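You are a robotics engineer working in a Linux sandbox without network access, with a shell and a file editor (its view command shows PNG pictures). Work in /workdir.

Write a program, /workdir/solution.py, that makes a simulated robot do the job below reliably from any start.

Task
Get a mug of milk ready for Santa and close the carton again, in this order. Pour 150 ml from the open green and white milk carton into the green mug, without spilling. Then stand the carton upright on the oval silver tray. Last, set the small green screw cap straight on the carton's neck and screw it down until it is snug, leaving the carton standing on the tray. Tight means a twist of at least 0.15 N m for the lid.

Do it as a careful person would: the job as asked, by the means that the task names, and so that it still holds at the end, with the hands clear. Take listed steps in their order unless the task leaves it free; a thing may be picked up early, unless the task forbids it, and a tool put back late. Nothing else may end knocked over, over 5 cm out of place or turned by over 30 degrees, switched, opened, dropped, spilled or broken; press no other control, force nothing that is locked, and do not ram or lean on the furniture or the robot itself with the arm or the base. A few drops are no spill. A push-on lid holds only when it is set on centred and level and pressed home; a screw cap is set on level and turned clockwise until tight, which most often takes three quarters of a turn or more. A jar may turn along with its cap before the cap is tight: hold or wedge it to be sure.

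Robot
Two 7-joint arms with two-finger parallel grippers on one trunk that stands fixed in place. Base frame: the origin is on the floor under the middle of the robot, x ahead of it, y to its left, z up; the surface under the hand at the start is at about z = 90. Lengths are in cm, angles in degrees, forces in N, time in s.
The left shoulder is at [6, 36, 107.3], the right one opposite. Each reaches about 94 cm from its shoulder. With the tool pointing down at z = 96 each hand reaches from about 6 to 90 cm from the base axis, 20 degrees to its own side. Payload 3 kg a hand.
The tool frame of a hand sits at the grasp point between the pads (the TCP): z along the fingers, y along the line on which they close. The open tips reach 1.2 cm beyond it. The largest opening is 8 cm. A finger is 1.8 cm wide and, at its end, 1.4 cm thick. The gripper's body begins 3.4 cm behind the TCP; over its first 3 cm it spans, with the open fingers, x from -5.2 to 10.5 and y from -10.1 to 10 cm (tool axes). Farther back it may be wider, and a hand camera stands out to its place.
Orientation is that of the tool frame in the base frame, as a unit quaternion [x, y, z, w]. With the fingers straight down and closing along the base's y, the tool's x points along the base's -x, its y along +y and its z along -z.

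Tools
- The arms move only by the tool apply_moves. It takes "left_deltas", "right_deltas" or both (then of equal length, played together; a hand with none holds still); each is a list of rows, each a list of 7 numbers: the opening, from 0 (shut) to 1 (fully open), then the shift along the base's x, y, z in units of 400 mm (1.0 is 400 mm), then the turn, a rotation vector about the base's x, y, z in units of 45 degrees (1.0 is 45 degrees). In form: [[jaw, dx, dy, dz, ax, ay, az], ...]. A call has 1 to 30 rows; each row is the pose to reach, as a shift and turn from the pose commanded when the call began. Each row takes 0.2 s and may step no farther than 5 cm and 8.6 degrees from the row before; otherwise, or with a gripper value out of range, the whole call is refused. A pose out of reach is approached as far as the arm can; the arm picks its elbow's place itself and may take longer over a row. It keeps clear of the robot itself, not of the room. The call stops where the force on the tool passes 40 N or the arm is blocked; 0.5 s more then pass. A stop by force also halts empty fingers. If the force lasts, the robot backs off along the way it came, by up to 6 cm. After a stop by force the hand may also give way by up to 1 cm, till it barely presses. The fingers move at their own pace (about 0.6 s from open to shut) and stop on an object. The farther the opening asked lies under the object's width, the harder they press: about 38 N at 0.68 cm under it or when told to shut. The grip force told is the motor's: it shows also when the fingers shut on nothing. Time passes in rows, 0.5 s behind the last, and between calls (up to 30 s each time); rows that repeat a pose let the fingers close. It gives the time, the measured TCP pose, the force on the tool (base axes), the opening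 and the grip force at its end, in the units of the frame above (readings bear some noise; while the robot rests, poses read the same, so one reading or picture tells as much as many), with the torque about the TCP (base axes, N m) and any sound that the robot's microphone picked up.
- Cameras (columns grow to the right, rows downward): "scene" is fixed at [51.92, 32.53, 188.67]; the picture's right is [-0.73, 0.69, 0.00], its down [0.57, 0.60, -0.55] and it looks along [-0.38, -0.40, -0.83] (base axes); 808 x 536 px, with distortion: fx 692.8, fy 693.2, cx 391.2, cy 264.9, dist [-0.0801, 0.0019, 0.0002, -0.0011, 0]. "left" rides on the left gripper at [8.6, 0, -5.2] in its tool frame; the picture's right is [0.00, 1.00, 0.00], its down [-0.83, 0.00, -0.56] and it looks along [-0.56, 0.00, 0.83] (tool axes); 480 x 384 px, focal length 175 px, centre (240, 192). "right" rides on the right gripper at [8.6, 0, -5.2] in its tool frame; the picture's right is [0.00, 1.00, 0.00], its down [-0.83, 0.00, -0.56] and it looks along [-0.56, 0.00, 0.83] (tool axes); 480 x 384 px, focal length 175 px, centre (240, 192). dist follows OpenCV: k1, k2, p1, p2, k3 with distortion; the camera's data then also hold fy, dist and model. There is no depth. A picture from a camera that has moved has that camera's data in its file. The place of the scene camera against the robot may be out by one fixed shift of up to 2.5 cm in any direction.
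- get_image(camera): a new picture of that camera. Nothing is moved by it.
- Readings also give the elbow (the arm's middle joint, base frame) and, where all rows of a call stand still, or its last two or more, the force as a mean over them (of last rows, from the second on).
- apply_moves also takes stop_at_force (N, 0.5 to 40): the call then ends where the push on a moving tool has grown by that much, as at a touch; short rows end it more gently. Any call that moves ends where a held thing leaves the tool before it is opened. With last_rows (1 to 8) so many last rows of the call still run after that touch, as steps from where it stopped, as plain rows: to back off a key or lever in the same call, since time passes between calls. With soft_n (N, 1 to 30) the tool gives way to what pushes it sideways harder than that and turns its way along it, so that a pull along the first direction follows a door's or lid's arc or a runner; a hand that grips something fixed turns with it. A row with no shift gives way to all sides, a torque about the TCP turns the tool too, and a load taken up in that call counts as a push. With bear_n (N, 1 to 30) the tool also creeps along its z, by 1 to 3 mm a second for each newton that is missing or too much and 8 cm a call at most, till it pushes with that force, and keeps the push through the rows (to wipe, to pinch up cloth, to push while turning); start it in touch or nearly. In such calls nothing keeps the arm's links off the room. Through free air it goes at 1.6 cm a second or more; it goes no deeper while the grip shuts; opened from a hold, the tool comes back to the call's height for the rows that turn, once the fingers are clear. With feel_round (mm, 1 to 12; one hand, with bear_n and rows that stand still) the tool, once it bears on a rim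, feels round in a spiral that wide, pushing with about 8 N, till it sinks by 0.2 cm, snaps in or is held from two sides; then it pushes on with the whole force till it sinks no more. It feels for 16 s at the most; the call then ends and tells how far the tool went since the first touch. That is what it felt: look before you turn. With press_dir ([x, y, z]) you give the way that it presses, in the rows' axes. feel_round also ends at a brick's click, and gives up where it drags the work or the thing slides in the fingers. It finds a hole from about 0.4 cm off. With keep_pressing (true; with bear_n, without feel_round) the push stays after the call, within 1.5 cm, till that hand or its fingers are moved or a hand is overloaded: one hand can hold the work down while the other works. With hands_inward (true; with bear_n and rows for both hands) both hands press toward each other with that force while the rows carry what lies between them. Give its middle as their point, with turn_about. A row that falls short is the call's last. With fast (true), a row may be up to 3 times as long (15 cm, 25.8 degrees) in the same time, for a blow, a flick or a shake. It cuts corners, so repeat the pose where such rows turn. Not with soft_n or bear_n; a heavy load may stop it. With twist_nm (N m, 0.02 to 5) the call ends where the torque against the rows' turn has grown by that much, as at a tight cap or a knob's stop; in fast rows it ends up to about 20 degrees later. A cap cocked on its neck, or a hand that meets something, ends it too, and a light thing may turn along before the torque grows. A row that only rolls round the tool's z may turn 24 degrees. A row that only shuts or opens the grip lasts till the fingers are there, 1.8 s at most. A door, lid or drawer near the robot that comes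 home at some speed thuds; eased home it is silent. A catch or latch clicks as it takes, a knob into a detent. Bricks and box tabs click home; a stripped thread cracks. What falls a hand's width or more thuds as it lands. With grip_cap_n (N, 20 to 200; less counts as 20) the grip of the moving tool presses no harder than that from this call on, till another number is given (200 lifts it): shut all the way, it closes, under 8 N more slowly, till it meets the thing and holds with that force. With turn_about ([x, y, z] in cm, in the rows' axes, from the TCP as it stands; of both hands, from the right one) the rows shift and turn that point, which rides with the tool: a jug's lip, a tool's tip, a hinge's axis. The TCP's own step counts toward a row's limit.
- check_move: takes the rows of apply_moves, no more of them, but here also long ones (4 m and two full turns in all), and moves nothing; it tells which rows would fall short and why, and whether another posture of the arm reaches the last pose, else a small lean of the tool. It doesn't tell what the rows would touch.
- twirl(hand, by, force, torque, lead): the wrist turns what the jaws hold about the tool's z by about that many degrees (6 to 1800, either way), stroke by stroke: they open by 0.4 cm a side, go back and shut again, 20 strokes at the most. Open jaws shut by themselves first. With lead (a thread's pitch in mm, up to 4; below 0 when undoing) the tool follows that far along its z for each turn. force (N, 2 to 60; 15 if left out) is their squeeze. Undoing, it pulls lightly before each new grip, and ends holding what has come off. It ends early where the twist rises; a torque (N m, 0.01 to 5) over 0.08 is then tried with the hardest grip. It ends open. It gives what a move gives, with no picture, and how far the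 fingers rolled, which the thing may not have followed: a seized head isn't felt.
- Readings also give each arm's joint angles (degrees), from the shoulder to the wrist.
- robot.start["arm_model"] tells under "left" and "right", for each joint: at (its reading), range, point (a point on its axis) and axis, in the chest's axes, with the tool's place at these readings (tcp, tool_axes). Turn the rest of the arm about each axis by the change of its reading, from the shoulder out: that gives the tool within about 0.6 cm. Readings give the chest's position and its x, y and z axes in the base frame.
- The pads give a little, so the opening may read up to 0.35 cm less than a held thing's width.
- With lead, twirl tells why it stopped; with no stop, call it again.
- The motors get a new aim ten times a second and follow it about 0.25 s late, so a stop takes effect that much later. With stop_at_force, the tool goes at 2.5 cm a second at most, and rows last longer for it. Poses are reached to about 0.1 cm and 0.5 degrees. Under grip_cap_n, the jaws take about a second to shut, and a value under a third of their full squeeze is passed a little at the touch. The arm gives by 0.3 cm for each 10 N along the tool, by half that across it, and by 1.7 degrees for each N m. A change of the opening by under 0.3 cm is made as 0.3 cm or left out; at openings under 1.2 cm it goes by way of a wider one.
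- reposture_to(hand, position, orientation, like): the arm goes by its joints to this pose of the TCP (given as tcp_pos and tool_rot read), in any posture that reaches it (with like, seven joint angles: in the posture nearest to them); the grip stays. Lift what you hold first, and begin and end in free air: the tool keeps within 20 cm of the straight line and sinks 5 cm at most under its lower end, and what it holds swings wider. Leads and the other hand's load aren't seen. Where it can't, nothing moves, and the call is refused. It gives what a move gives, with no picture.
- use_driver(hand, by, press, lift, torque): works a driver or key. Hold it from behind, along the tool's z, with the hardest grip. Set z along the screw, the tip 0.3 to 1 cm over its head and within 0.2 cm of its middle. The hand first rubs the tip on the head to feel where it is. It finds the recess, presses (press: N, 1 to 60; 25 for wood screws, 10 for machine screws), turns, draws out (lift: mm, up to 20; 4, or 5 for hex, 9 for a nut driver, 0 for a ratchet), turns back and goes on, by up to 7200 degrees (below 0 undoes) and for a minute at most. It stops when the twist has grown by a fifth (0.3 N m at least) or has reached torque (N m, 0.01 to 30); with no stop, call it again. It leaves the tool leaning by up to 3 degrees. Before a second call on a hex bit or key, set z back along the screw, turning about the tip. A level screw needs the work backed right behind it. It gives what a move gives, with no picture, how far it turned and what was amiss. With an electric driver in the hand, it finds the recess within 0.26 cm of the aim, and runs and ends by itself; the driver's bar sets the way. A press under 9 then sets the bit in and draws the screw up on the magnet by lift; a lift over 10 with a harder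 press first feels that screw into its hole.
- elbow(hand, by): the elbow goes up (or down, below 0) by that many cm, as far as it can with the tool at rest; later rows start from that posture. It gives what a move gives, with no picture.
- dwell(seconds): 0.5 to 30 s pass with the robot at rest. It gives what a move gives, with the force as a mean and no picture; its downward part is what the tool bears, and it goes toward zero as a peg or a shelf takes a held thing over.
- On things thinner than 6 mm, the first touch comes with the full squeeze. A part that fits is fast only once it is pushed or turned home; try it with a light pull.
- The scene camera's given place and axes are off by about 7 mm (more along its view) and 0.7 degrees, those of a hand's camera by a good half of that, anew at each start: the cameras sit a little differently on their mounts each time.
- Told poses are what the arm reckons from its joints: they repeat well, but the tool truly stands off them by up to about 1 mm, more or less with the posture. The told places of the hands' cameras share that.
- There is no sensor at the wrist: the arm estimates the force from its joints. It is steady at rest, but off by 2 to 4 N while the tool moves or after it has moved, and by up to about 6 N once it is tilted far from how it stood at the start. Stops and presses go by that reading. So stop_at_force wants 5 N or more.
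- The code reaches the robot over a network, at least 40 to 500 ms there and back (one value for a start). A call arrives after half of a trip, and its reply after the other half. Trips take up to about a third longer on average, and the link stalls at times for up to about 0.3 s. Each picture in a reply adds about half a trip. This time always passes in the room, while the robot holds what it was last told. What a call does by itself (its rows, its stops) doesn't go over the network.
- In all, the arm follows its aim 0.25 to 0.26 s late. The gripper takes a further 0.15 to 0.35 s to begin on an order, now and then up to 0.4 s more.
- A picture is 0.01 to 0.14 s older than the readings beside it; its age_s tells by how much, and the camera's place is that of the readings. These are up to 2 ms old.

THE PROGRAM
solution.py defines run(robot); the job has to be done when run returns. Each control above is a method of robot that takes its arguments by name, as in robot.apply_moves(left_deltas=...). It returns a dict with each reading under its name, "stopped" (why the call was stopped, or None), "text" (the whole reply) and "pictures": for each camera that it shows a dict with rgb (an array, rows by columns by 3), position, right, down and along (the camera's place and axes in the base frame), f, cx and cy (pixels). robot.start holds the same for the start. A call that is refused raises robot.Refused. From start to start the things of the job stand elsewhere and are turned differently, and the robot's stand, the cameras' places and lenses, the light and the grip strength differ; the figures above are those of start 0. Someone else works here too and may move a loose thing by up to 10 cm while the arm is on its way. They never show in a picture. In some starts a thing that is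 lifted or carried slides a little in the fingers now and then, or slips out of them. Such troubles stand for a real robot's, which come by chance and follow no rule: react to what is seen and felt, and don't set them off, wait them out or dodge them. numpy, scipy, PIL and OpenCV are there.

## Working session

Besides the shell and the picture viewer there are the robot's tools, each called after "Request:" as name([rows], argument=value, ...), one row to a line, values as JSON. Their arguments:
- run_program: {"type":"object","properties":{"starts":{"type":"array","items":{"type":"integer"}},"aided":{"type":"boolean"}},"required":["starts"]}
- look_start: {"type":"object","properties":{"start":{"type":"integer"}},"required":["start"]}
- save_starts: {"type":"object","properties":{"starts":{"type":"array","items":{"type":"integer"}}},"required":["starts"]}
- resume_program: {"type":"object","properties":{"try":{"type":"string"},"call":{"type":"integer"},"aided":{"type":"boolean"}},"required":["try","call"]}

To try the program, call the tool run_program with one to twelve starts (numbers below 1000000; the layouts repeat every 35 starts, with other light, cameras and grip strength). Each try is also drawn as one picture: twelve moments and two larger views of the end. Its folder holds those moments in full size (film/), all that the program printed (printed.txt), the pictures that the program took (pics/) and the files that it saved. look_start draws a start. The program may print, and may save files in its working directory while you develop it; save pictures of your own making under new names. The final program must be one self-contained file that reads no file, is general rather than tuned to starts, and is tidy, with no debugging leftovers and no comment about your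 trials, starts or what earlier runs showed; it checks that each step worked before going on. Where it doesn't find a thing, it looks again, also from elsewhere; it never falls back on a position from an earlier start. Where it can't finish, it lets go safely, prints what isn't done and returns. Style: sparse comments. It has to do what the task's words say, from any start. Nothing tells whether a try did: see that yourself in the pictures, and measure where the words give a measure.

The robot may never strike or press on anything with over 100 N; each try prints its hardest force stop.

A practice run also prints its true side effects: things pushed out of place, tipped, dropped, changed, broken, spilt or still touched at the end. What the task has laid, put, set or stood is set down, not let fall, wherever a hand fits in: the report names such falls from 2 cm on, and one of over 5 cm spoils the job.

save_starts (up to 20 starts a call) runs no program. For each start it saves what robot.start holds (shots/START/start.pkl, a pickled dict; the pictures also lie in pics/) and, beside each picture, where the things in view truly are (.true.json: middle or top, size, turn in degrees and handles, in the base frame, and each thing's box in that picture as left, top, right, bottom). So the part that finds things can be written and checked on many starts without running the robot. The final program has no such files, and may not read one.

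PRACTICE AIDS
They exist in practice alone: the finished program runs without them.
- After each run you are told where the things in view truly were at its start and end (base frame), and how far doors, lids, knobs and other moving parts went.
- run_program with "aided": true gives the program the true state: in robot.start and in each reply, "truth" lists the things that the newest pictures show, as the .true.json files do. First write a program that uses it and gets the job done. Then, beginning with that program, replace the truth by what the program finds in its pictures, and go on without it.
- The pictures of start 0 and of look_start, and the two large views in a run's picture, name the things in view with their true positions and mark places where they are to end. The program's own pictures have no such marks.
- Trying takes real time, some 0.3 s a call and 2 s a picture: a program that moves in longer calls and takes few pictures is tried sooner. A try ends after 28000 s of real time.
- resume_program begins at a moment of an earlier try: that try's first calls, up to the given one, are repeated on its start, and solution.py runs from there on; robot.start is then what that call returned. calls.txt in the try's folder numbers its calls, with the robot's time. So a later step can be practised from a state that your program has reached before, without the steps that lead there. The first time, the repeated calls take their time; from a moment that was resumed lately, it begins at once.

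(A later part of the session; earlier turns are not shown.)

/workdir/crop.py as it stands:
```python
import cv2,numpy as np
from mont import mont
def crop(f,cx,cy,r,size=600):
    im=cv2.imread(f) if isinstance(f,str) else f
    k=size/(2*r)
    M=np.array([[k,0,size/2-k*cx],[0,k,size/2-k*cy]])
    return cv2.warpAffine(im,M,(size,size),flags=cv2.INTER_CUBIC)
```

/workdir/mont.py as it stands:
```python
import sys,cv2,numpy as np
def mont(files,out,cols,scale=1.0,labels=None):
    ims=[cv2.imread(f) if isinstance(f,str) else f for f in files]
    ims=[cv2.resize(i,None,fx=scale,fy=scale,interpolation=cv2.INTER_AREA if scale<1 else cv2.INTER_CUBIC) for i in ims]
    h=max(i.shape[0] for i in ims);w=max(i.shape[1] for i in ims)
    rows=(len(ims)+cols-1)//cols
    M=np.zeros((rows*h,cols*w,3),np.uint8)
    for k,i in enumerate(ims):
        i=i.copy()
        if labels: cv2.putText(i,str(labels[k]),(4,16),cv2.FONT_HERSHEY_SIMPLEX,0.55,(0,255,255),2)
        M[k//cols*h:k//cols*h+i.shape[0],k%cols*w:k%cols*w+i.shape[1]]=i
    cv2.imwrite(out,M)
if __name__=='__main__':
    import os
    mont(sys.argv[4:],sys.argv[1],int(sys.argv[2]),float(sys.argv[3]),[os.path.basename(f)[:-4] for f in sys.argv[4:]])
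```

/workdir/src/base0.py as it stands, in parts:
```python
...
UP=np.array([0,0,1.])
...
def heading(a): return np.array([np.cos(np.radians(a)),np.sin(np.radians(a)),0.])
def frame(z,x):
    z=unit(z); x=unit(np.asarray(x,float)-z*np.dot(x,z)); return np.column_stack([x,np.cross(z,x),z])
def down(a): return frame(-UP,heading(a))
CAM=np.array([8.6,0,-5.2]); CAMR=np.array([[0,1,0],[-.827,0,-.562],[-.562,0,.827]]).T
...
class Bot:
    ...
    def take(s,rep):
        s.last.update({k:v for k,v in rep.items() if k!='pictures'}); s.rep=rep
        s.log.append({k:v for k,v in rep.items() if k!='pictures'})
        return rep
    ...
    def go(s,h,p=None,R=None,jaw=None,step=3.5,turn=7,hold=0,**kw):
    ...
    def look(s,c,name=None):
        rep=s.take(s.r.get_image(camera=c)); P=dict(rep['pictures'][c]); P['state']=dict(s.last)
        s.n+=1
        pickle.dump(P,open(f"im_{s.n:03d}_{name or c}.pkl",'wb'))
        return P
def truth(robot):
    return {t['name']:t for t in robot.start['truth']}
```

Request:
run_program(starts=[13], aided=true)

```text
start 13: the program ran to its end; ended at 88 s after 65 calls; force stops 0; side effects: milk tipped; milk is still touched; picture: runs/007_start13/film.png
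truly, at the start (base frame, cm): milk carton middle [28.0, -7.3, 101.6], turned -128.0 degrees; mug middle [32.5, 11.2, 94.7], turned 136.0 degrees; silver tray middle [27.4, -38.8, 91.7], turned -80.0 degrees; fir garland middle [58.2, -45.2, 103.3], turned -90.0 degrees; berry sprig middle [40.9, -13.5, 92.7], turned -80.0 degrees; table lamp middle [29.9, -59.8, 107.5], turned -90.0 degrees
truly, at the end (base frame, cm): milk carton middle [45.1, 9.8, 104.1], turned -100.0 degrees; mug middle [32.5, 11.2, 94.7], turned 136.0 degrees; silver tray middle [27.4, -38.8, 91.7], turned -80.0 degrees; berry sprig middle [40.9, -13.5, 92.7], turned -80.0 degrees; left sideboard drawer middle [42.2, 1.4, 76.1], slid to 0.0 (shut 0.0, open 34.0); lid middle [26.0, -18.0, 90.5], turned -90.0 degrees
truly, parts that move: left sideboard drawer slides from 0 (shut) to 340 (open) mm: 0 at the start, 0 to 0 on the way, 0 at the end
31.3  -5.  -24.9 150.3  85.9  90.  -37.5] F [0.0, -2.4, -3.6] T [0.26, 0.16, 0.37] w 6.66 36.6 stop None pics [] 3.5s
72 [-0.01, -2.44, -3.39] [0.28, 0.17, 0.38] ['head pan, tilt: [-16.3, 59.6]']
go left t=46.1 err [ 0.07  0.03 -0.06] [-0.1  0.2 -0. ] q [ 31.2  -1.9 -25.  149.6  86.4  91.4 -45.8] F [0.4, -1.9, -3.6] T [0.34, 0.04, 0.32] w 6.66 37.3 stop None pics [] 3.2s
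78 [0.28, -1.82, -3.87] [0.3, 0.0, 0.3] ['head pan, tilt: [-16.3, 59.6]']
go left t=51.0 err [-0.07  0.04  0.04] [-0.2 -0.1 -0. ] q [ 31.1  -1.4 -24.9 149.7  86.5  91.5 -48.6] F [-2.4, -2.2, -3.0] T [0.34, 0.08, 0.56] w 6.66 36.6 stop None pics [] 2.0s
80 [-3.05, -1.11, -3.54] [0.29, 0.07, 0.56] ['head pan, tilt: [-16.3, 59.6]']
go left t=55.6 err [ 0.07 -0.02 -0.02] [ 0.2 -0.1 -0. ] q [ 31.2  -1.8 -24.8 149.6  86.4  91.1 -50.1] F [-1.7, -2.2, -5.7] T [0.11, 0.12, 0.39] w 6.66 36.8 stop None pics [] 1.4s
82 [-1.45, -2.22, -5.73] [0.1, 0.11, 0.36] ['head pan, tilt: [-16.3, 59.6]']
go left t=60.1 err [-0.05  0.05  0.03] [ 0.1 -0.1  0. ] q [ 31.1  -2.2 -24.8 149.8  86.3  91.1 -50.9] F [-0.8, -3.0, -5.3] T [0.19, 0.07, 0.27] w 6.66 36.8 stop None pics [] 2.9s
83 [-1.09, -2.69, -5.38] [0.17, 0.1, 0.31] ['head pan, tilt: [-16.3, 59.6]']
go left t=64.8 err [-0.04  0.02  0.  ] [ 0.2  0.4 -0. ] q [ 31.1  -2.3 -24.8 149.8  86.3  91.1 -51.3] F [-1.8, -2.8, -4.8] T [0.07, 0.06, 0.27] w 6.66 37.4 stop None pics [] 3.9s
84 [-1.76, -2.85, -4.99] [0.06, 0.07, 0.29] ['head pan, tilt: [-16.3, 59.6]']
go left t=69.4 err [ 0.07 -0.02  0.01] [-0.5 -0.1 -0.1] q [ 31.   -2.  -24.8 149.5  86.6  91.8 -52.9] F [-2.3, -2.0, -4.9] T [0.11, 0.12, 0.41] w 6.66 37.4 stop None pics [] 6.3s
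85 [-2.27, -2.01, -4.9] [0.11, 0.13, 0.42] ['head pan, tilt: [-16.3, 59.6]']
go left t=74.1 err [-0.03 -0.05 -0.  ] [0.2 0.1 0. ] q [ 31.1  -2.9 -24.6 149.8  86.3  90.8 -53.1] F [-1.0, -0.1, -6.4] T [0.0, 0.1, 0.37] w 6.66 37.4 stop None pics [] 3.9s
86 [-0.77, -0.13, -6.48] [-0.01, 0.11, 0.36] ['head pan, tilt: [-16.3, 59.6]']
go left t=78.8 err [-0.01 -0.02 -0.  ] [ 0.  -0.2  0. ] q [ 31.   -3.  -24.6 149.8  86.3  90.8 -54.2] F [-0.3, -1.9, -5.8] T [0.06, 0.07, 0.17] w 6.66 36.6 stop None pics [] 4.3s
87 [-0.32, -1.83, -5.79] [0.07, 0.09, 0.16] ['head pan, tilt: [-16.3, 59.6]']
go left t=83.2 err [ 0.01  0.05 -0.05] [-0.  -0.1  0. ] q [ 30.9  -3.1 -24.7 149.8  86.1  91.  -55.2] F [-1.9, -3.0, -7.5] T [-0.13, -0.04, 0.36] w 6.66 37.1 stop None pics [] 3.2s
88 [-1.91, -2.89, -7.6] [-0.11, -0.04, 0.38] ['head pan, tilt: [-16.3, 59.6]']
```

```bash
cd /workdir; cat > show.py <<'E'
import glob,pickle,sys,os
from crop import *
def load(f): return pickle.load(open(f,'rb'))
def bgr(f): return np.ascontiguousarray(load(f)['rgb'][:,:,::-1])
E
python3 -c "
from show import *
d='runs/007_start13/'
f=[glob.glob(d+f'im*{h}{t}.pkl')[0] for h in ('right','left') for t in (78,83,86,88)]
mont([bgr(x) for x in f],'v/a.png',4,1,[x[-11:] for x in f])
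"
```

```text
(no output)
```

View /workdir/v/a.png

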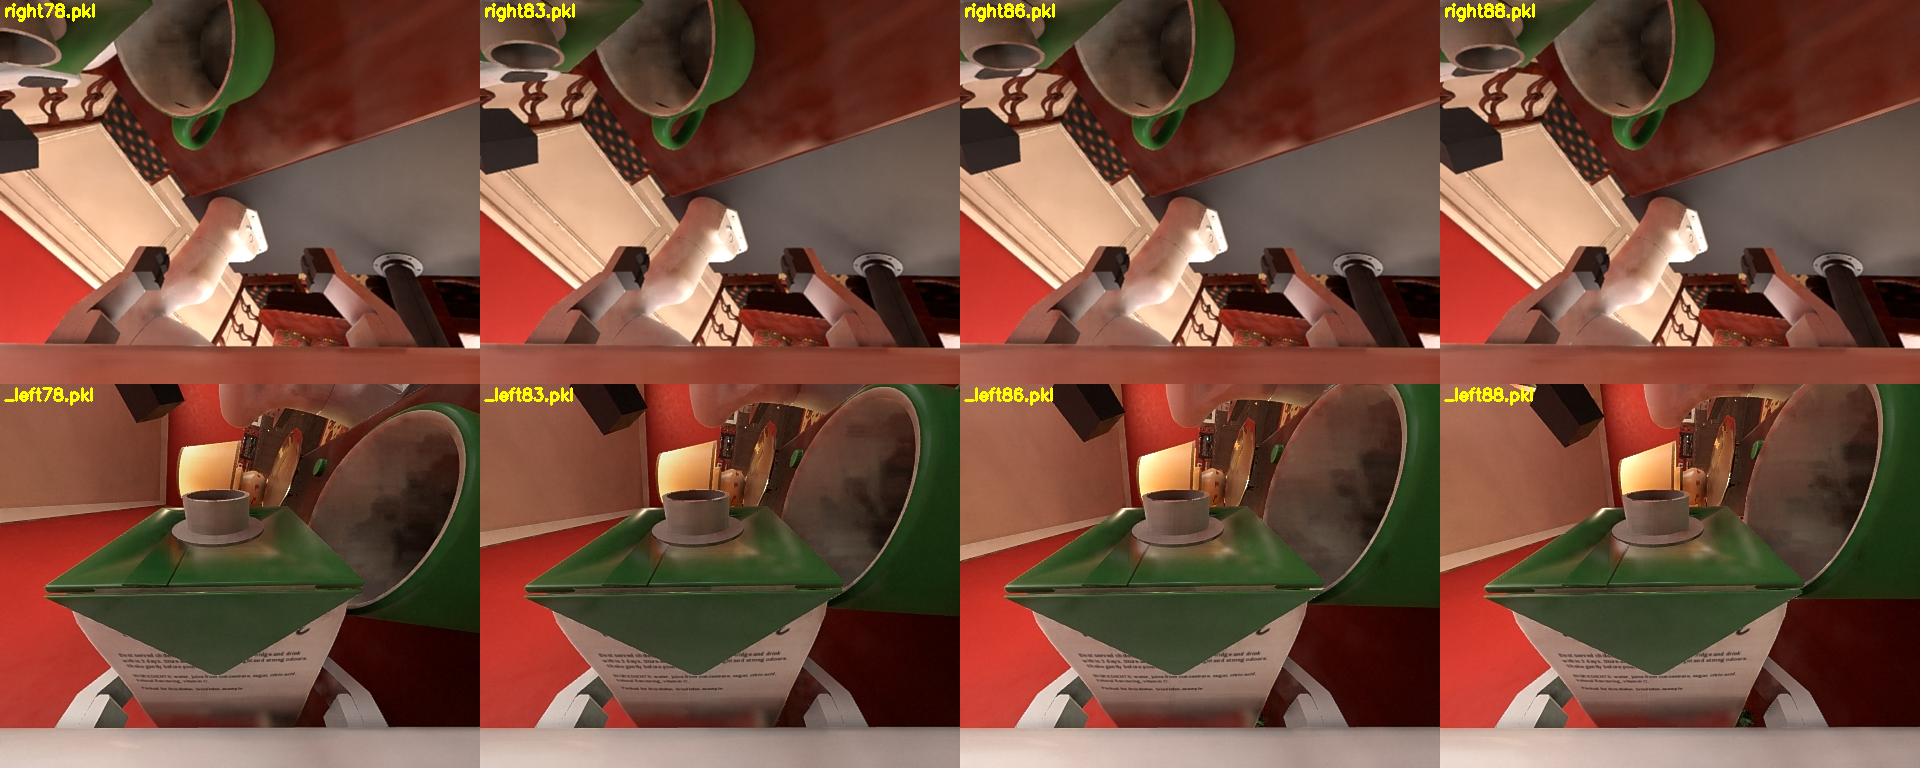

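```bash
cd /workdir; tail -4 runs/007_start13/calls.txt; cat > src/e5.py <<'E'
def run(robot):
    np.set_printoptions(precision=2,suppress=True,linewidth=200)
    b=Bot(robot); b.jaw['left']=0
    m=np.array([32.5,11.2,0]); ZG=105.5
    hp=-100; d=heading(hp); a=heading(hp-90)
    lipL=np.array([113.3-ZG,0,0.6])
    def pose(tilt):
        s,cs=np.sin(np.radians(tilt)),np.cos(np.radians(tilt))
        ax=UP*cs+a*s; lo=a*cs-UP*s; R=frame(d,ax)
        z=max(23.3*cs+2.55*s+97,103.6)
        lip=m-(1.0+max(0,60-tilt)*.15)*a-0.8*d+z*UP
        return lip-0.9*lo-R@lipL,R
    v=heading(hp+150); eye=m-8.5*v+110.5*UP
    x=heading(hp+60)
    Rr=frame(v*np.sin(np.radians(25))-UP*np.cos(np.radians(25))+.25*x,x)
    b.go('right',eye-Rr@CAM,Rr); b.look('right')
    for tilt in (89,90,91,92,93,94,95):
        b.go('left',*pose(tilt),step=1,turn=1); b.look('right',f'right{tilt}');b.look('left',f'left{tilt}')
        r=b.take(b.r.dwell(seconds=2)); print(tilt,r['left_mean force'],r['left_torque'],[l for l in r['text'].split('\n') if not l.startswith(('left_','right_','chest','time'))])
    b.look('scene'); b.look('right')
E
cat src/base0.py src/e5.py > solution.py
```

```text
62 83.9 s get_image
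63 86.7 s dwell
64 87.0 s get_image
65 87.4 s get_image
```

Request:
resume_program(try="runs/007_start13", call=63, aided=true)

```text
start 13: the program ran to its end; ended at 122 s after 32 calls; force stops 0; side effects: milk tipped; milk is still touched; picture: runs/008_start13/film.png
truly, at the start (base frame, cm): milk carton middle [28.0, -7.3, 101.6], turned -128.0 degrees; mug middle [32.5, 11.2, 94.7], turned 136.0 degrees; silver tray middle [27.4, -38.8, 91.7], turned -80.0 degrees; fir garland middle [58.2, -45.2, 103.3], turned -90.0 degrees; berry sprig middle [40.9, -13.5, 92.7], turned -80.0 degrees; table lamp middle [29.9, -59.8, 107.5], turned -90.0 degrees
truly, at the end (base frame, cm): milk carton middle [44.9, 9.7, 105.5], turned -100.0 degrees; mug middle [32.5, 11.2, 94.7], turned 136.0 degrees; silver tray middle [27.4, -38.8, 91.7], turned -80.0 degrees; berry sprig middle [40.9, -13.5, 92.7], turned -80.0 degrees; left sideboard drawer middle [42.2, 1.4, 76.1], slid to 0.0 (shut 0.0, open 34.0); lid middle [26.0, -18.0, 90.5], turned -90.0 degrees
truly, parts that move: left sideboard drawer slides from 0 (shut) to 340 (open) mm: 0 at the start, 0 to 0 on the way, 0 at the end
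go right t=88.1 err [ 0.07 -0.05  0.04] [-0.1  0.1  0.1] q [ 21.2 -18.   52.  142.1 -16.   33.2 -50.8] F [-1.8, -0.2, -0.7] T [0.01, -0.19, 0.17] w 8.0 0.0 stop None pics [] 11.0s
go left t=89.4 err [-0.03 -0.05 -0.  ] [-0.1  0.1 -0.1] q [ 31.   -3.4 -24.6 149.9  86.2  90.8 -55.6] F [0.4, 0.7, -4.6] T [0.28, 0.01, 0.19] w 6.66 37.2 stop None pics [] 9.3s
89 [0.42, 0.66, -4.52] [0.27, 0.01, 0.19] ['head pan, tilt: [-16.3, 59.6]']
go left t=94.1 err [0.07 0.03 0.03] [ 0.4 -0.1  0. ] q [ 30.9  -3.9 -24.6 149.9  85.9  90.3 -56.3] F [-1.3, -1.3, -3.8] T [0.16, -0.11, 0.51] w 6.66 36.9 stop None pics [] 17.3s
90 [-1.23, -1.37, -3.69] [0.18, -0.11, 0.47] ['head pan, tilt: [-16.3, 59.6]']
go left t=98.7 err [-0.02  0.05  0.03] [-0.1  0.2 -0.1] q [ 30.9  -3.9 -24.6 150.   86.1  90.9 -57.2] F [-1.3, 0.3, -4.7] T [0.14, -0.07, 0.28] w 6.66 36.4 stop None pics [] 19.0s
91 [-1.55, 0.38, -4.52] [0.15, -0.08, 0.31] ['head pan, tilt: [-16.3, 59.6]']
go left t=103.5 err [ 0.02 -0.01 -0.03] [ 0.2 -0.3 -0.1] q [ 30.9  -4.3 -24.5 150.   85.9  90.4 -58.3] F [-1.1, -1.2, -5.8] T [-0.06, -0.06, 0.28] w 6.66 37.3 stop None pics [] 20.1s
92 [-1.06, -1.5, -5.72] [-0.06, -0.06, 0.28] ['head pan, tilt: [-16.3, 59.6]']
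go left t=107.9 err [-0.    0.01 -0.02] [-0.4  0.2  0.3] q [ 30.9  -4.5 -24.5 150.4  86.6  90.6 -59.1] F [-1.4, -0.9, -4.3] T [0.08, -0.16, 0.32] w 6.66 36.8 stop None pics [] 17.9s
93 [-1.1, -1.11, -4.01] [0.1, -0.17, 0.31] ['head pan, tilt: [-16.3, 59.6]']
go left t=112.7 err [0.02 0.01 0.01] [ 0.3 -0.1  0.1] q [ 30.8  -5.  -24.3 150.2  85.9  89.9 -59.5] F [-0.6, -2.2, -5.1] T [-0.07, -0.16, 0.15] w 6.66 37.1 stop None pics [] 24.2s
94 [-0.51, -2.17, -5.13] [-0.09, -0.15, 0.16] ['head pan, tilt: [-16.3, 59.6]']
go left t=117.3 err [ 0.02 -0.03  0.02] [-0.3  0.1 -0.5] q [ 30.8  -4.7 -24.4 149.9  85.8  90.8 -60.6] F [0.0, -0.1, -3.7] T [0.05, -0.04, 0.21] w 6.66 36.3 stop None pics [] 21.4s
95 [0.01, 0.0, -3.44] [0.06, -0.04, 0.21] ['head pan, tilt: [-16.3, 59.6]']
```

```bash
cd /workdir; python3 -c "
from show import *
d='runs/008_start13/'
f=[glob.glob(d+f'im*{h}{t}.pkl')[0] for h in ('right','left') for t in (89,91,93,95)]
mont([bgr(x) for x in f],'v/a.png',4,1,[x[-11:] for x in f])
"
```

```text
(no output)
```

View /workdir/v/a.png

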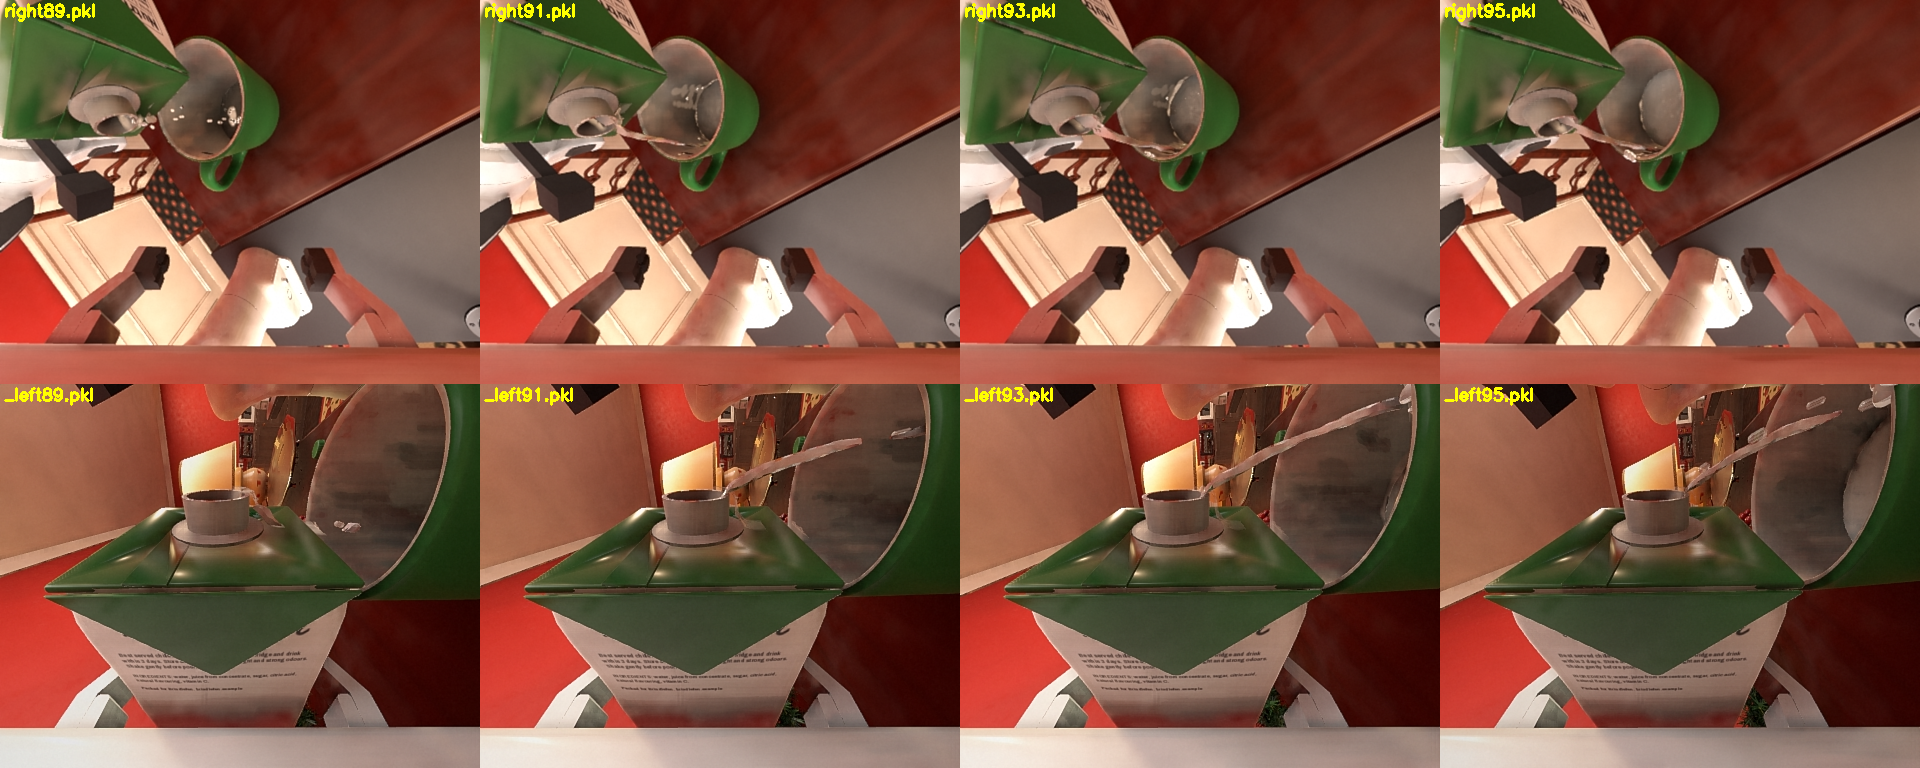

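```bash
cd /workdir; python3 -c "
from show import *
d='runs/008_start13/'
f=[glob.glob(d+f'im*{h}{t}.pkl')[0] for h in ('right',) for t in (89,90,91,92,93,94,95)]+[sorted(glob.glob(d+'im*right.pkl'))[-1]]
g=lambda im:(255*(im/255.)**.7).astype(np.uint8)
mont([g(crop(bgr(x),190,110,85,480)) for x in f],'v/a.png',4,1,[x[-11:] for x in f])
"
```

```text
(no output)
```

View /workdir/v/a.png

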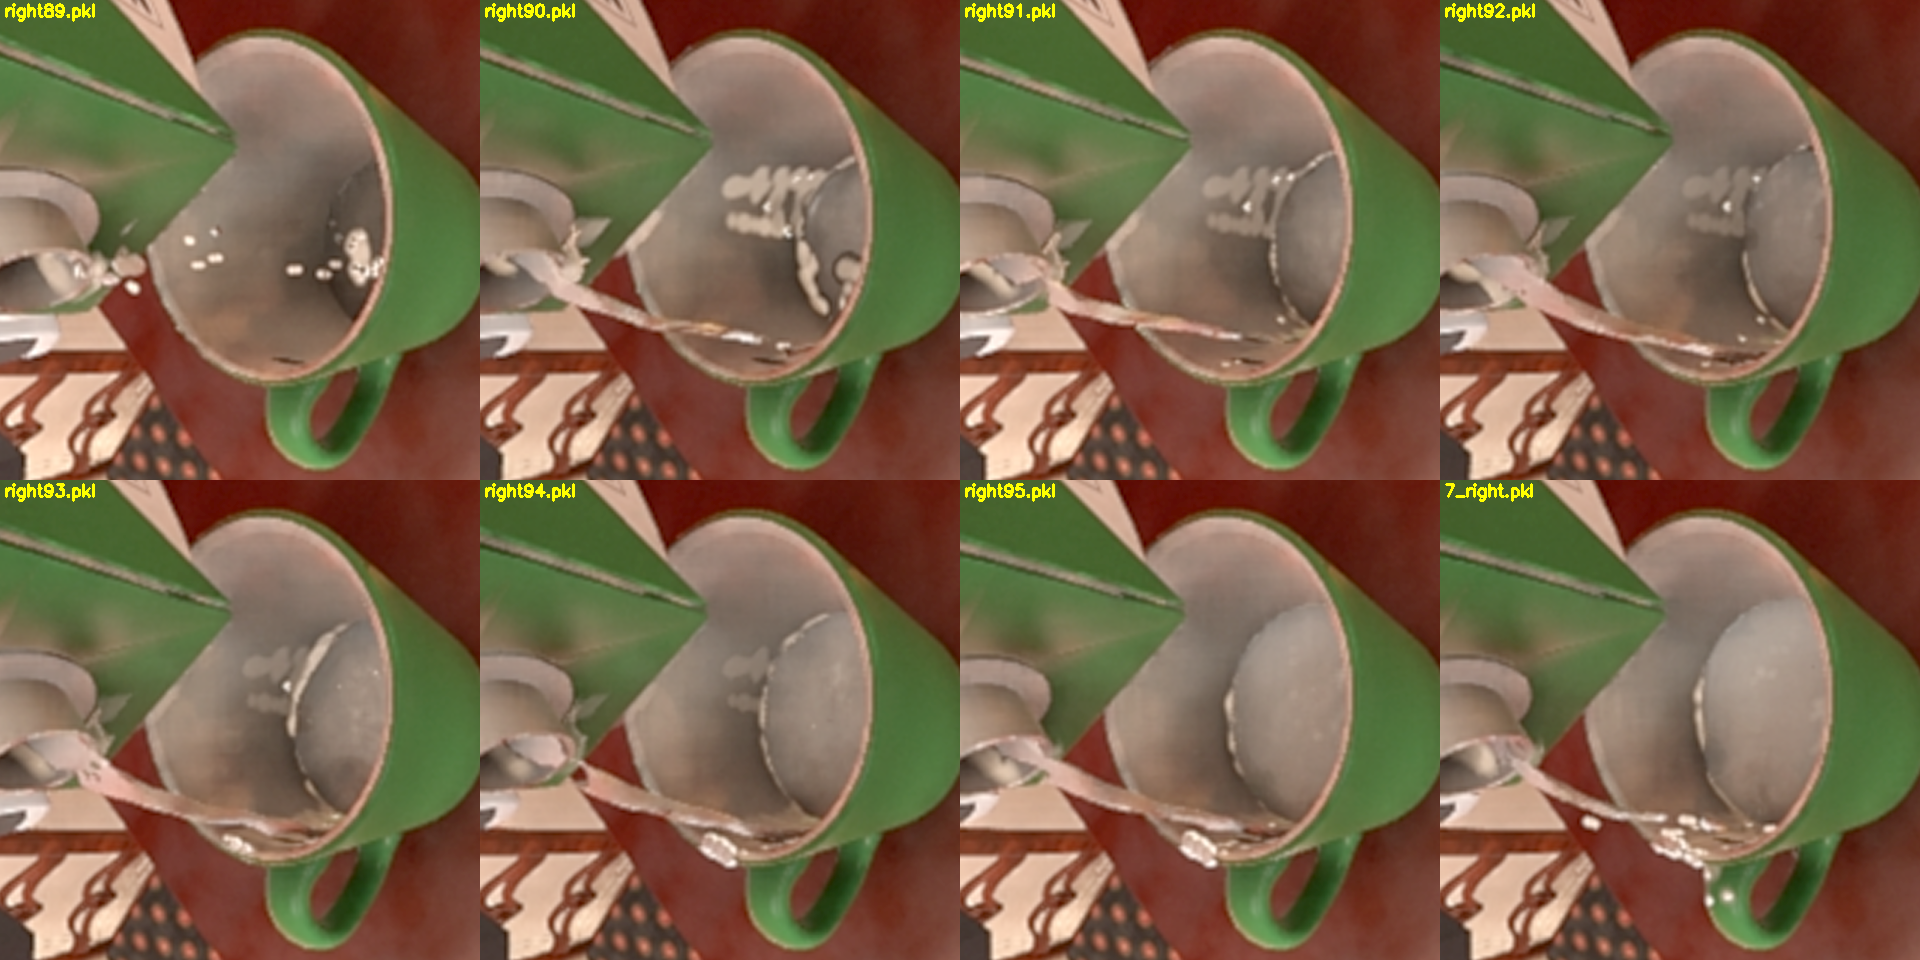

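View /workdir/runs/008_start13/film.png

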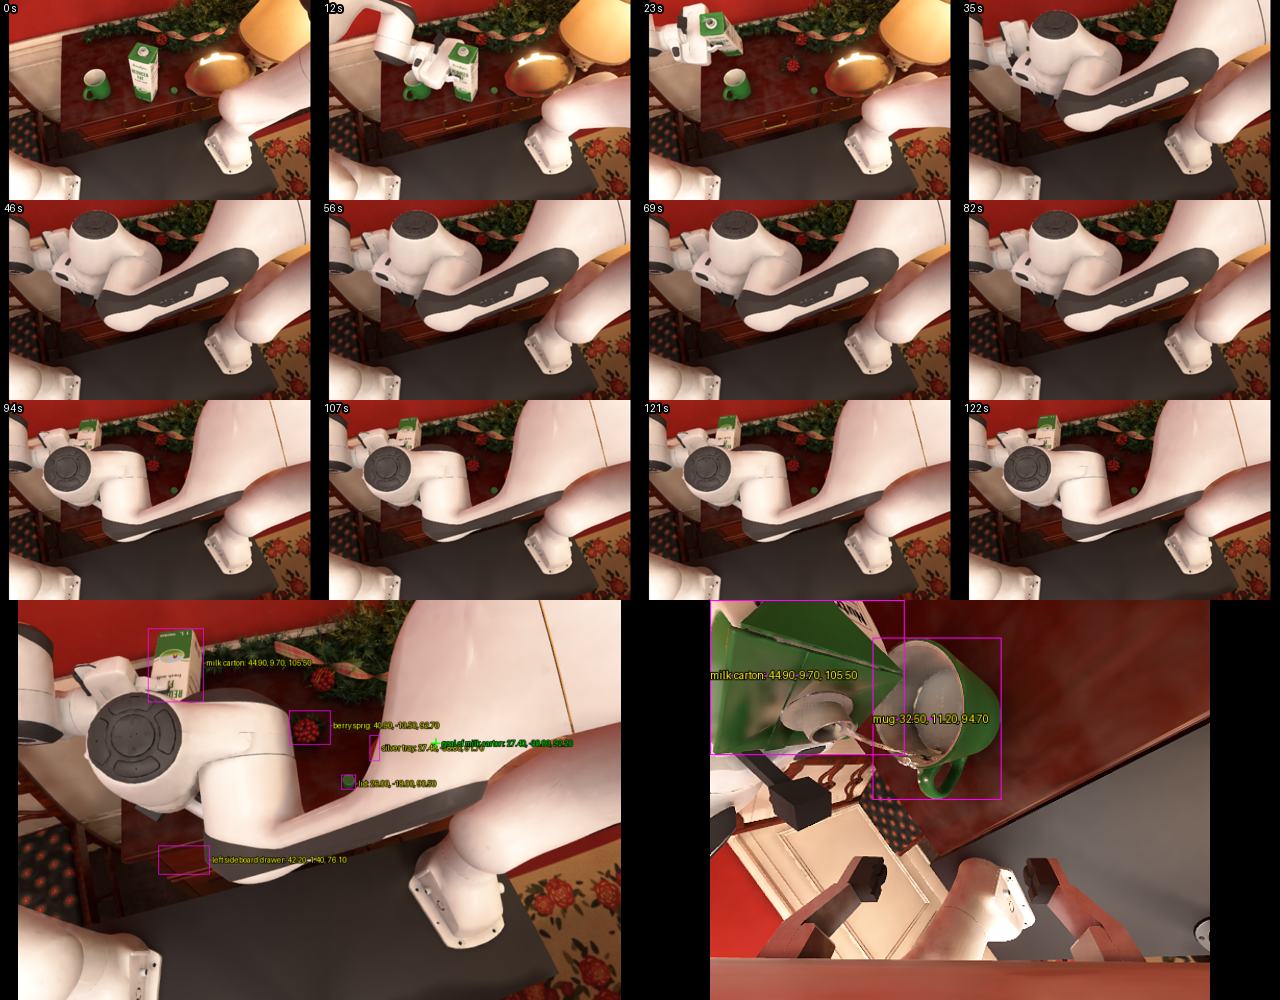

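```bash
cd /workdir; python3 -c "
from show import *
ims=[];lab=[]
for s,h in ((1,'left'),(4,'left'),(10,'left'),(28,'right'),(0,'right'),(18,'right'),(20,'right'),(30,'right'),(13,'right'),(14,'right'),(32,'left'),(6,'right')):
    ims.append(crop(f'shots/{s}/pics/000_{h}.png',135,280,60,450));lab.append(f'{s}{h}')
mont(ims,'v/a.png',4,1,lab)
"
```

```text
(no output)
```

View /workdir/v/a.png

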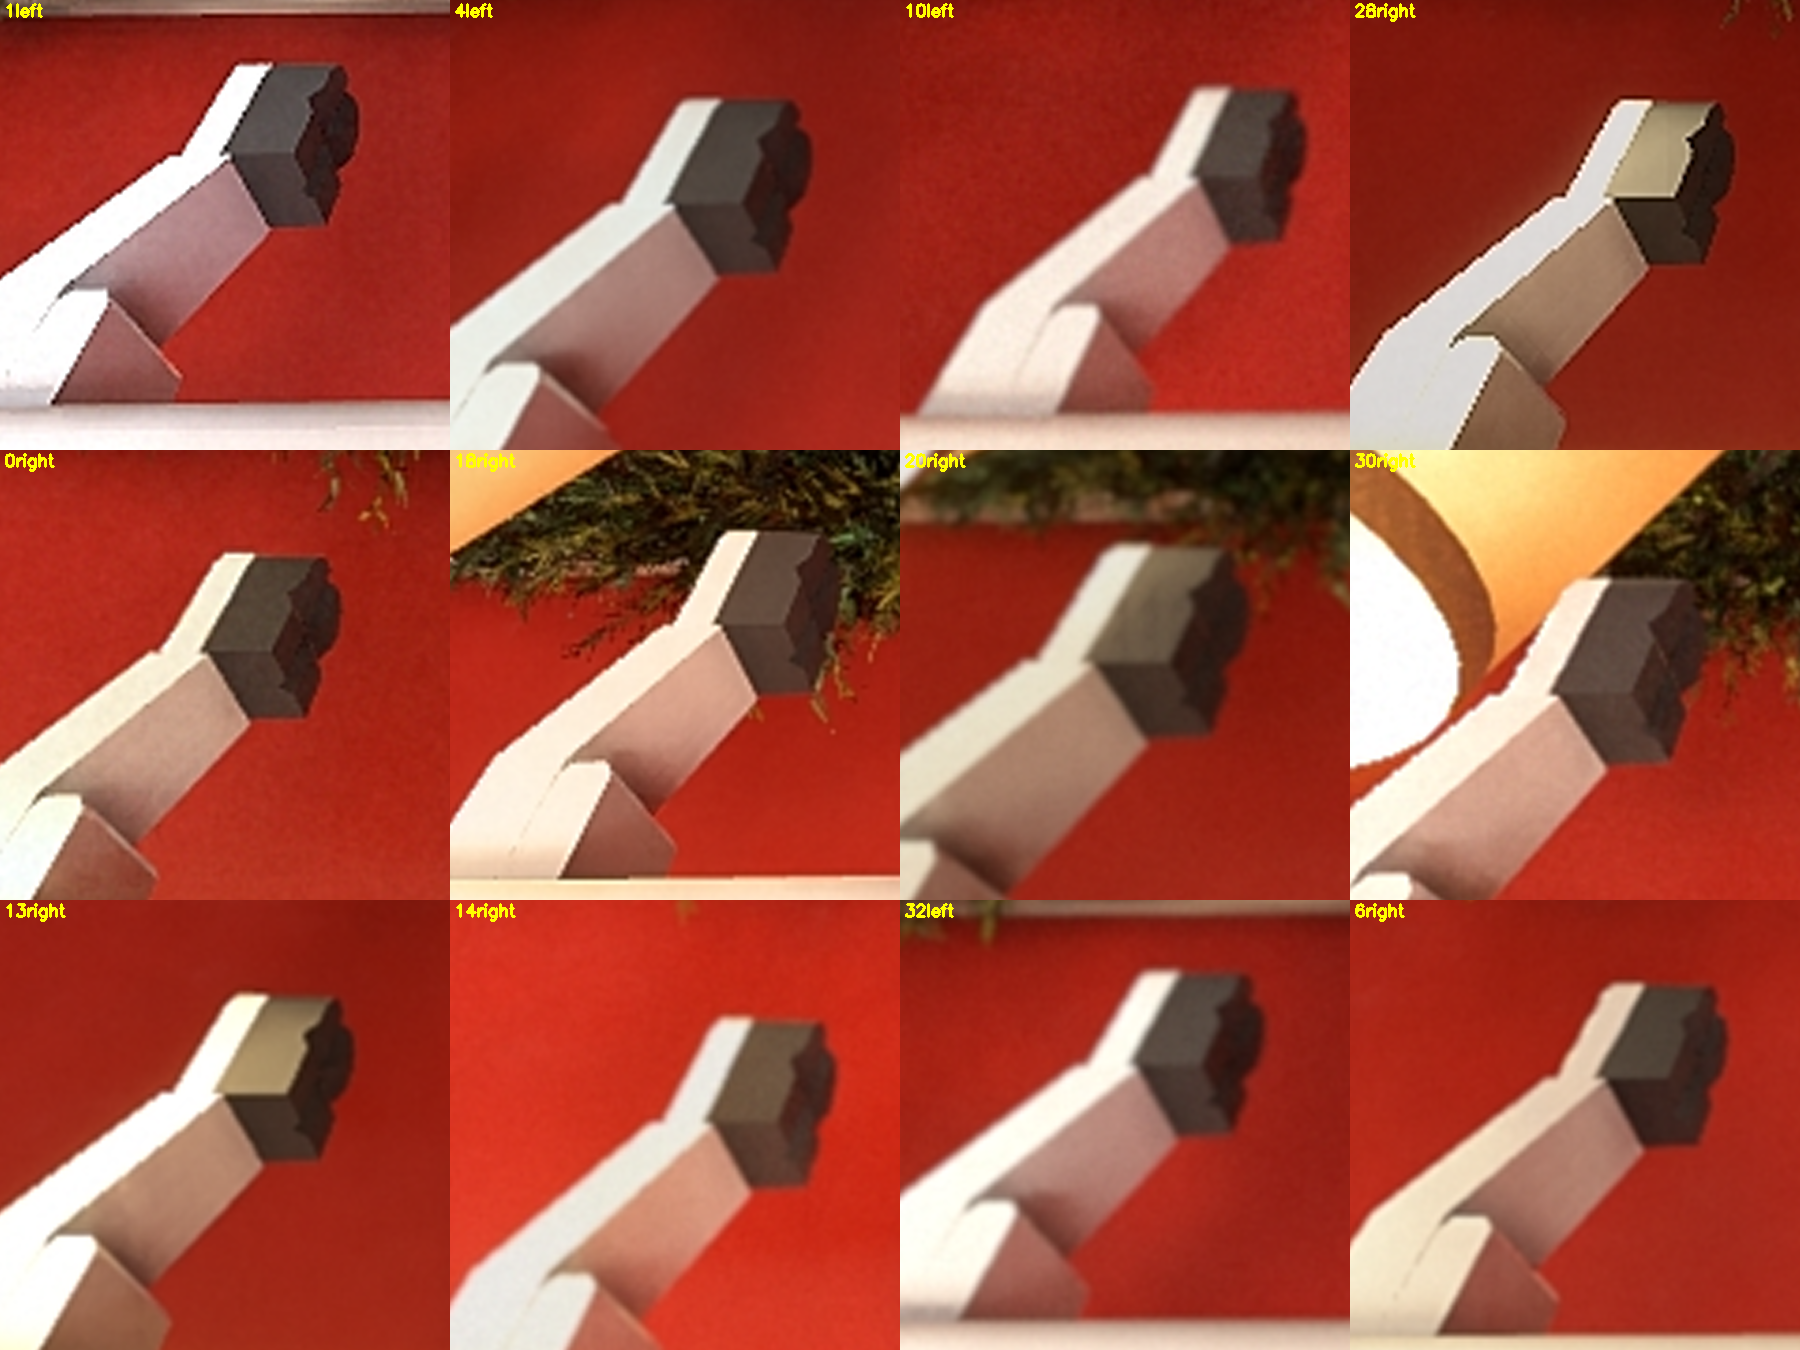

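```bash
cd /workdir; cat > src/e6.py <<'E'
def extra(r): print('   >>',r['stopped'],[l for l in r['text'].split('\n') if not l.startswith(('left_','right_','chest','time','head'))])
def th(b,n):
    return [t for t in b.rep.get('truth',[]) if t['name']==n]
def run(robot):
    np.set_printoptions(precision=2,suppress=True,linewidth=200)
    b=Bot(robot); T=truth(robot)
    c=np.array(T['milk carton']['centre'])*[1,1,0]; m=np.array(T['mug']['centre'])*[1,1,0]; t=np.array(T['silver tray']['centre'])*[1,1,0]
    h=(T['milk carton']['yaw']+170)%90-170; d=heading(h); ZG=105.5
    b.go('left',c-10*d+125*UP,down(h))
    b.go('left',c-10*d+118*UP,frame(d,UP))
    b.go('right',[45,-45,138],down(200))
    b.go('left',c-7*d+ZG*UP); b.look('left')
    b.go('left',c-0.6*d+ZG*UP,step=1.5)
    b.go('left',jaw=0,hold=4); b.look('left')
    b.go('left',c-0.6*d+(ZG+6)*UP,step=1.5)
    d=heading(-100); g=t+4*heading(100)
    b.go('left',g-0.6*d+(ZG+6)*UP,frame(d,UP),step=2.5,turn=4)
    b.go('left',g-0.6*d+(ZG+3)*UP,step=1)
    b.go('left',g-0.6*d+(ZG-.5)*UP,step=.25,stop_at_force=8); b.look('left'); print(th(b,'milk carton'),th(b,'silver tray'),b.pose('left')[0])
    b.go('left',jaw=1,hold=4); b.look('left'); print(th(b,'milk carton'))
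    p,R=b.pose('left')
    b.go('left',p-7*d,step=1.5); b.look('left'); print(th(b,'milk carton'))
    C=th(b,'milk carton')[0]; top=C['foot_top_z'][1]; g=np.array(C['centre'])*[1,1,0]
    b.go('left',[42,3,116],frame(heading(-110),UP))
    b.go('right',[32,-18,128],down(220)); b.look('right'); print(th(b,'lid'))
    k=np.array(th(b,'lid')[0]['centre'])*[1,1,0]
    b.go('right',k+120*UP,down(270),jaw=.6); b.look('right')
    b.go('right',k+96*UP); b.look('right')
    b.go('right',k+91.5*UP,step=1); b.look('right')
    b.go('right',jaw=0,hold=5,grip_cap_n=20); b.look('right')
    b.go('right',k+96*UP,step=1); b.look('right'); print(th(b,'lid'))
    b.go('right',k+(top+6)*UP)
    b.go('right',g+(top+6)*UP); b.look('right')
    ZH=top-9.3
    b.go('left',g-9*d+(ZH+3)*UP,frame(d,UP))
    b.go('left',g-7*d+ZH*UP); b.look('left')
    b.go('left',g-0.6*d+ZH*UP,step=1.5)
    b.go('left',jaw=0,hold=4); b.look('left'); print(th(b,'milk carton'))
    g=np.array(th(b,'milk carton')[0]['centre'])*[1,1,0]
    b.go('right',g+(top+2.2)*UP,step=1); b.look('right'); b.look('left'); b.look('scene')
    extra(b.go('right',g+(top)*UP,step=.15,stop_at_force=6)); b.look('right'); b.look('left'); print(th(b,'lid'),b.pose('right')[0],top)
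E
cat src/base0.py src/e6.py > solution.py
```

```text
(no output)
```

Request:
run_program(starts=[13], aided=true)

```text
start 13: the program ran to its end; ended at 66 s after 46 calls; force stops 0; side effects: milk is still touched; milk/cap is still touched; picture: runs/009_start13/film.png
truly, at the start (base frame, cm): milk carton middle [28.0, -7.3, 101.6], turned -128.0 degrees; mug middle [32.5, 11.2, 94.7], turned 136.0 degrees; silver tray middle [27.4, -38.8, 91.7], turned -80.0 degrees; fir garland middle [58.2, -45.2, 103.3], turned -90.0 degrees; berry sprig middle [40.9, -13.5, 92.7], turned -80.0 degrees; table lamp middle [29.9, -59.8, 107.5], turned -90.0 degrees
truly, at the end (base frame, cm): milk carton middle [26.7, -34.9, 103.6], turned -100.0 degrees; mug middle [32.5, 11.2, 94.7], turned 136.0 degrees; silver tray middle [27.4, -38.8, 91.7], turned -80.0 degrees; lid middle [26.7, -34.9, 115.3], turned -90.0 degrees; table lamp middle [29.9, -59.8, 107.5], turned -90.0 degrees; berry sprig middle [40.9, -13.5, 92.7], turned -80.0 degrees; fir garland middle [58.2, -45.2, 103.3], turned -90.0 degrees; wide sideboard drawer middle [41.7, -61.0, 75.9], slid to 0.0 (shut 0.0, open 34.0)
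truly, parts that move: left sideboard drawer slides from 0 (shut) to 340 (open) mm: 0 at the start, 0 to 0 on the way, 0 at the end; wide sideboard drawer slides from 0 (shut) to 340 (open) mm: 0 at the start, 0 to 0 on the way, 0 at the end
2.  -62.5  52.7 171.6  49.8  68.1 -85. ] F [-1.4, 0.3, -2.3] T [-0.06, -0.08, 0.02] w 2.63 18.0 stop None pics [] 2.2s
[{'name': 'lid', 'centre': [26.0, -18.0, 95.1], 'size': [2.7, 2.7, 1.1], 'yaw': -90.0, 'tilt': 0, 'foot_top_z': [94.6, 95.7]}]
go right t=48.4 err [0.02 0.01 0.03] [0. 0. 0.] q [-10.1 -64.   28.  139.6  25.6 100.7 -82.2] F [-0.6, 0.1, -2.5] T [-0.02, 0.12, 0.05] w 2.63 17.6 stop None pics [] 2.8s
go right t=50.2 err [-0.02  0.06 -0.04] [0.2 0.2 0.2] q [-14.2 -65.2   8.5 146.    8.   99.3 -99.7] F [-0.4, 1.0, -0.9] T [0.04, 0.15, 0.13] w 2.63 18.4 stop None pics [] 2.0s
go left t=53.4 err [-0.03 -0.01 -0.09] [-0.2 -0.3  0.1] q [ 53.9   8.7   8.8 125.8 132.2  54.7  30.6] F [0.9, -1.2, -2.5] T [-0.12, 0.03, 0.18] w 7.94 0.1 stop None pics [] 3.0s
go left t=54.5 err [0.06 0.01 0.03] [0. 0. 0.] q [ 59.   14.    4.7 122.8 134.4  56.1  28. ] F [0.1, -1.7, 1.8] T [0.32, -0.17, 0.21] w 7.94 0.0 stop None pics [] 1.7s
go left t=56.6 err [-0.03 -0.04  0.05] [ 0.1  0.1 -0.1] q [ 61.6  21.9   6.9 110.8 136.4  50.2  28. ] F [-0.9, -2.0, 0.1] T [-0.07, -0.08, 0.21] w 7.94 0.0 stop None pics [] 2.4s
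go left t=58.8 err [ 0.02  0.   -0.02] [ 0.1 -0.1  0.2] q [ 61.5  21.9   6.9 110.8 136.5  50.2  27.9] F [-2.3, -1.7, -0.7] T [-0.16, -0.23, 0.46] w 6.67 37.2 stop None pics [] 3.0s
[{'name': 'milk carton', 'centre': [26.7, -34.9, 103.6], 'size': [6.9, 6.9, 23.3], 'yaw': -100.0, 'tilt': 0, 'foot_top_z': [91.9, 115.3]}]
go right t=60.7 err [ 0.04  0.02 -0.01] [0. 0. 0.] q [-13.2 -67.6   8.9 152.6   8.4  95.1 -99.3] F [-0.9, -0.2, 0.5] T [0.02, 0.0, 0.08] w 2.63 18.7 stop None pics [] 2.9s
go right t=64.9 err [0.03 0.01 1.04] [0. 0. 0.] q [-13.5 -68.4   9.4 154.6   8.8  93.9 -99.7] F [-0.5, 0.0, -0.1] T [0.18, 0.08, 0.14] w 2.63 18.0 stop stopped in row 11 (right hand): the force on the tool changed by as much as was asked; the commanded pose now lies on the row's line, as far along as the tool got pics [] 5.2s
   >> stopped in row 11 (right hand): the force on the tool changed by as much as was asked; the commanded pose now lies on the row's line, as far along as the tool got ["right joints allow a turn about the tool's z of: [90.0, -190.0]", "stopped in row 11 (right hand): the force on the tool changed by as much as was asked; the commanded pose now lies on the row's line, as far along as the tool got"]
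[{'name': 'lid', 'centre': [26.7, -34.9, 115.3], 'size': [2.7, 2.7, 1.1], 'yaw': -90.0, 'tilt': 0, 'foot_top_z': [114.8, 115.9]}] [ 26.73 -34.89 116.24] 115.2
```

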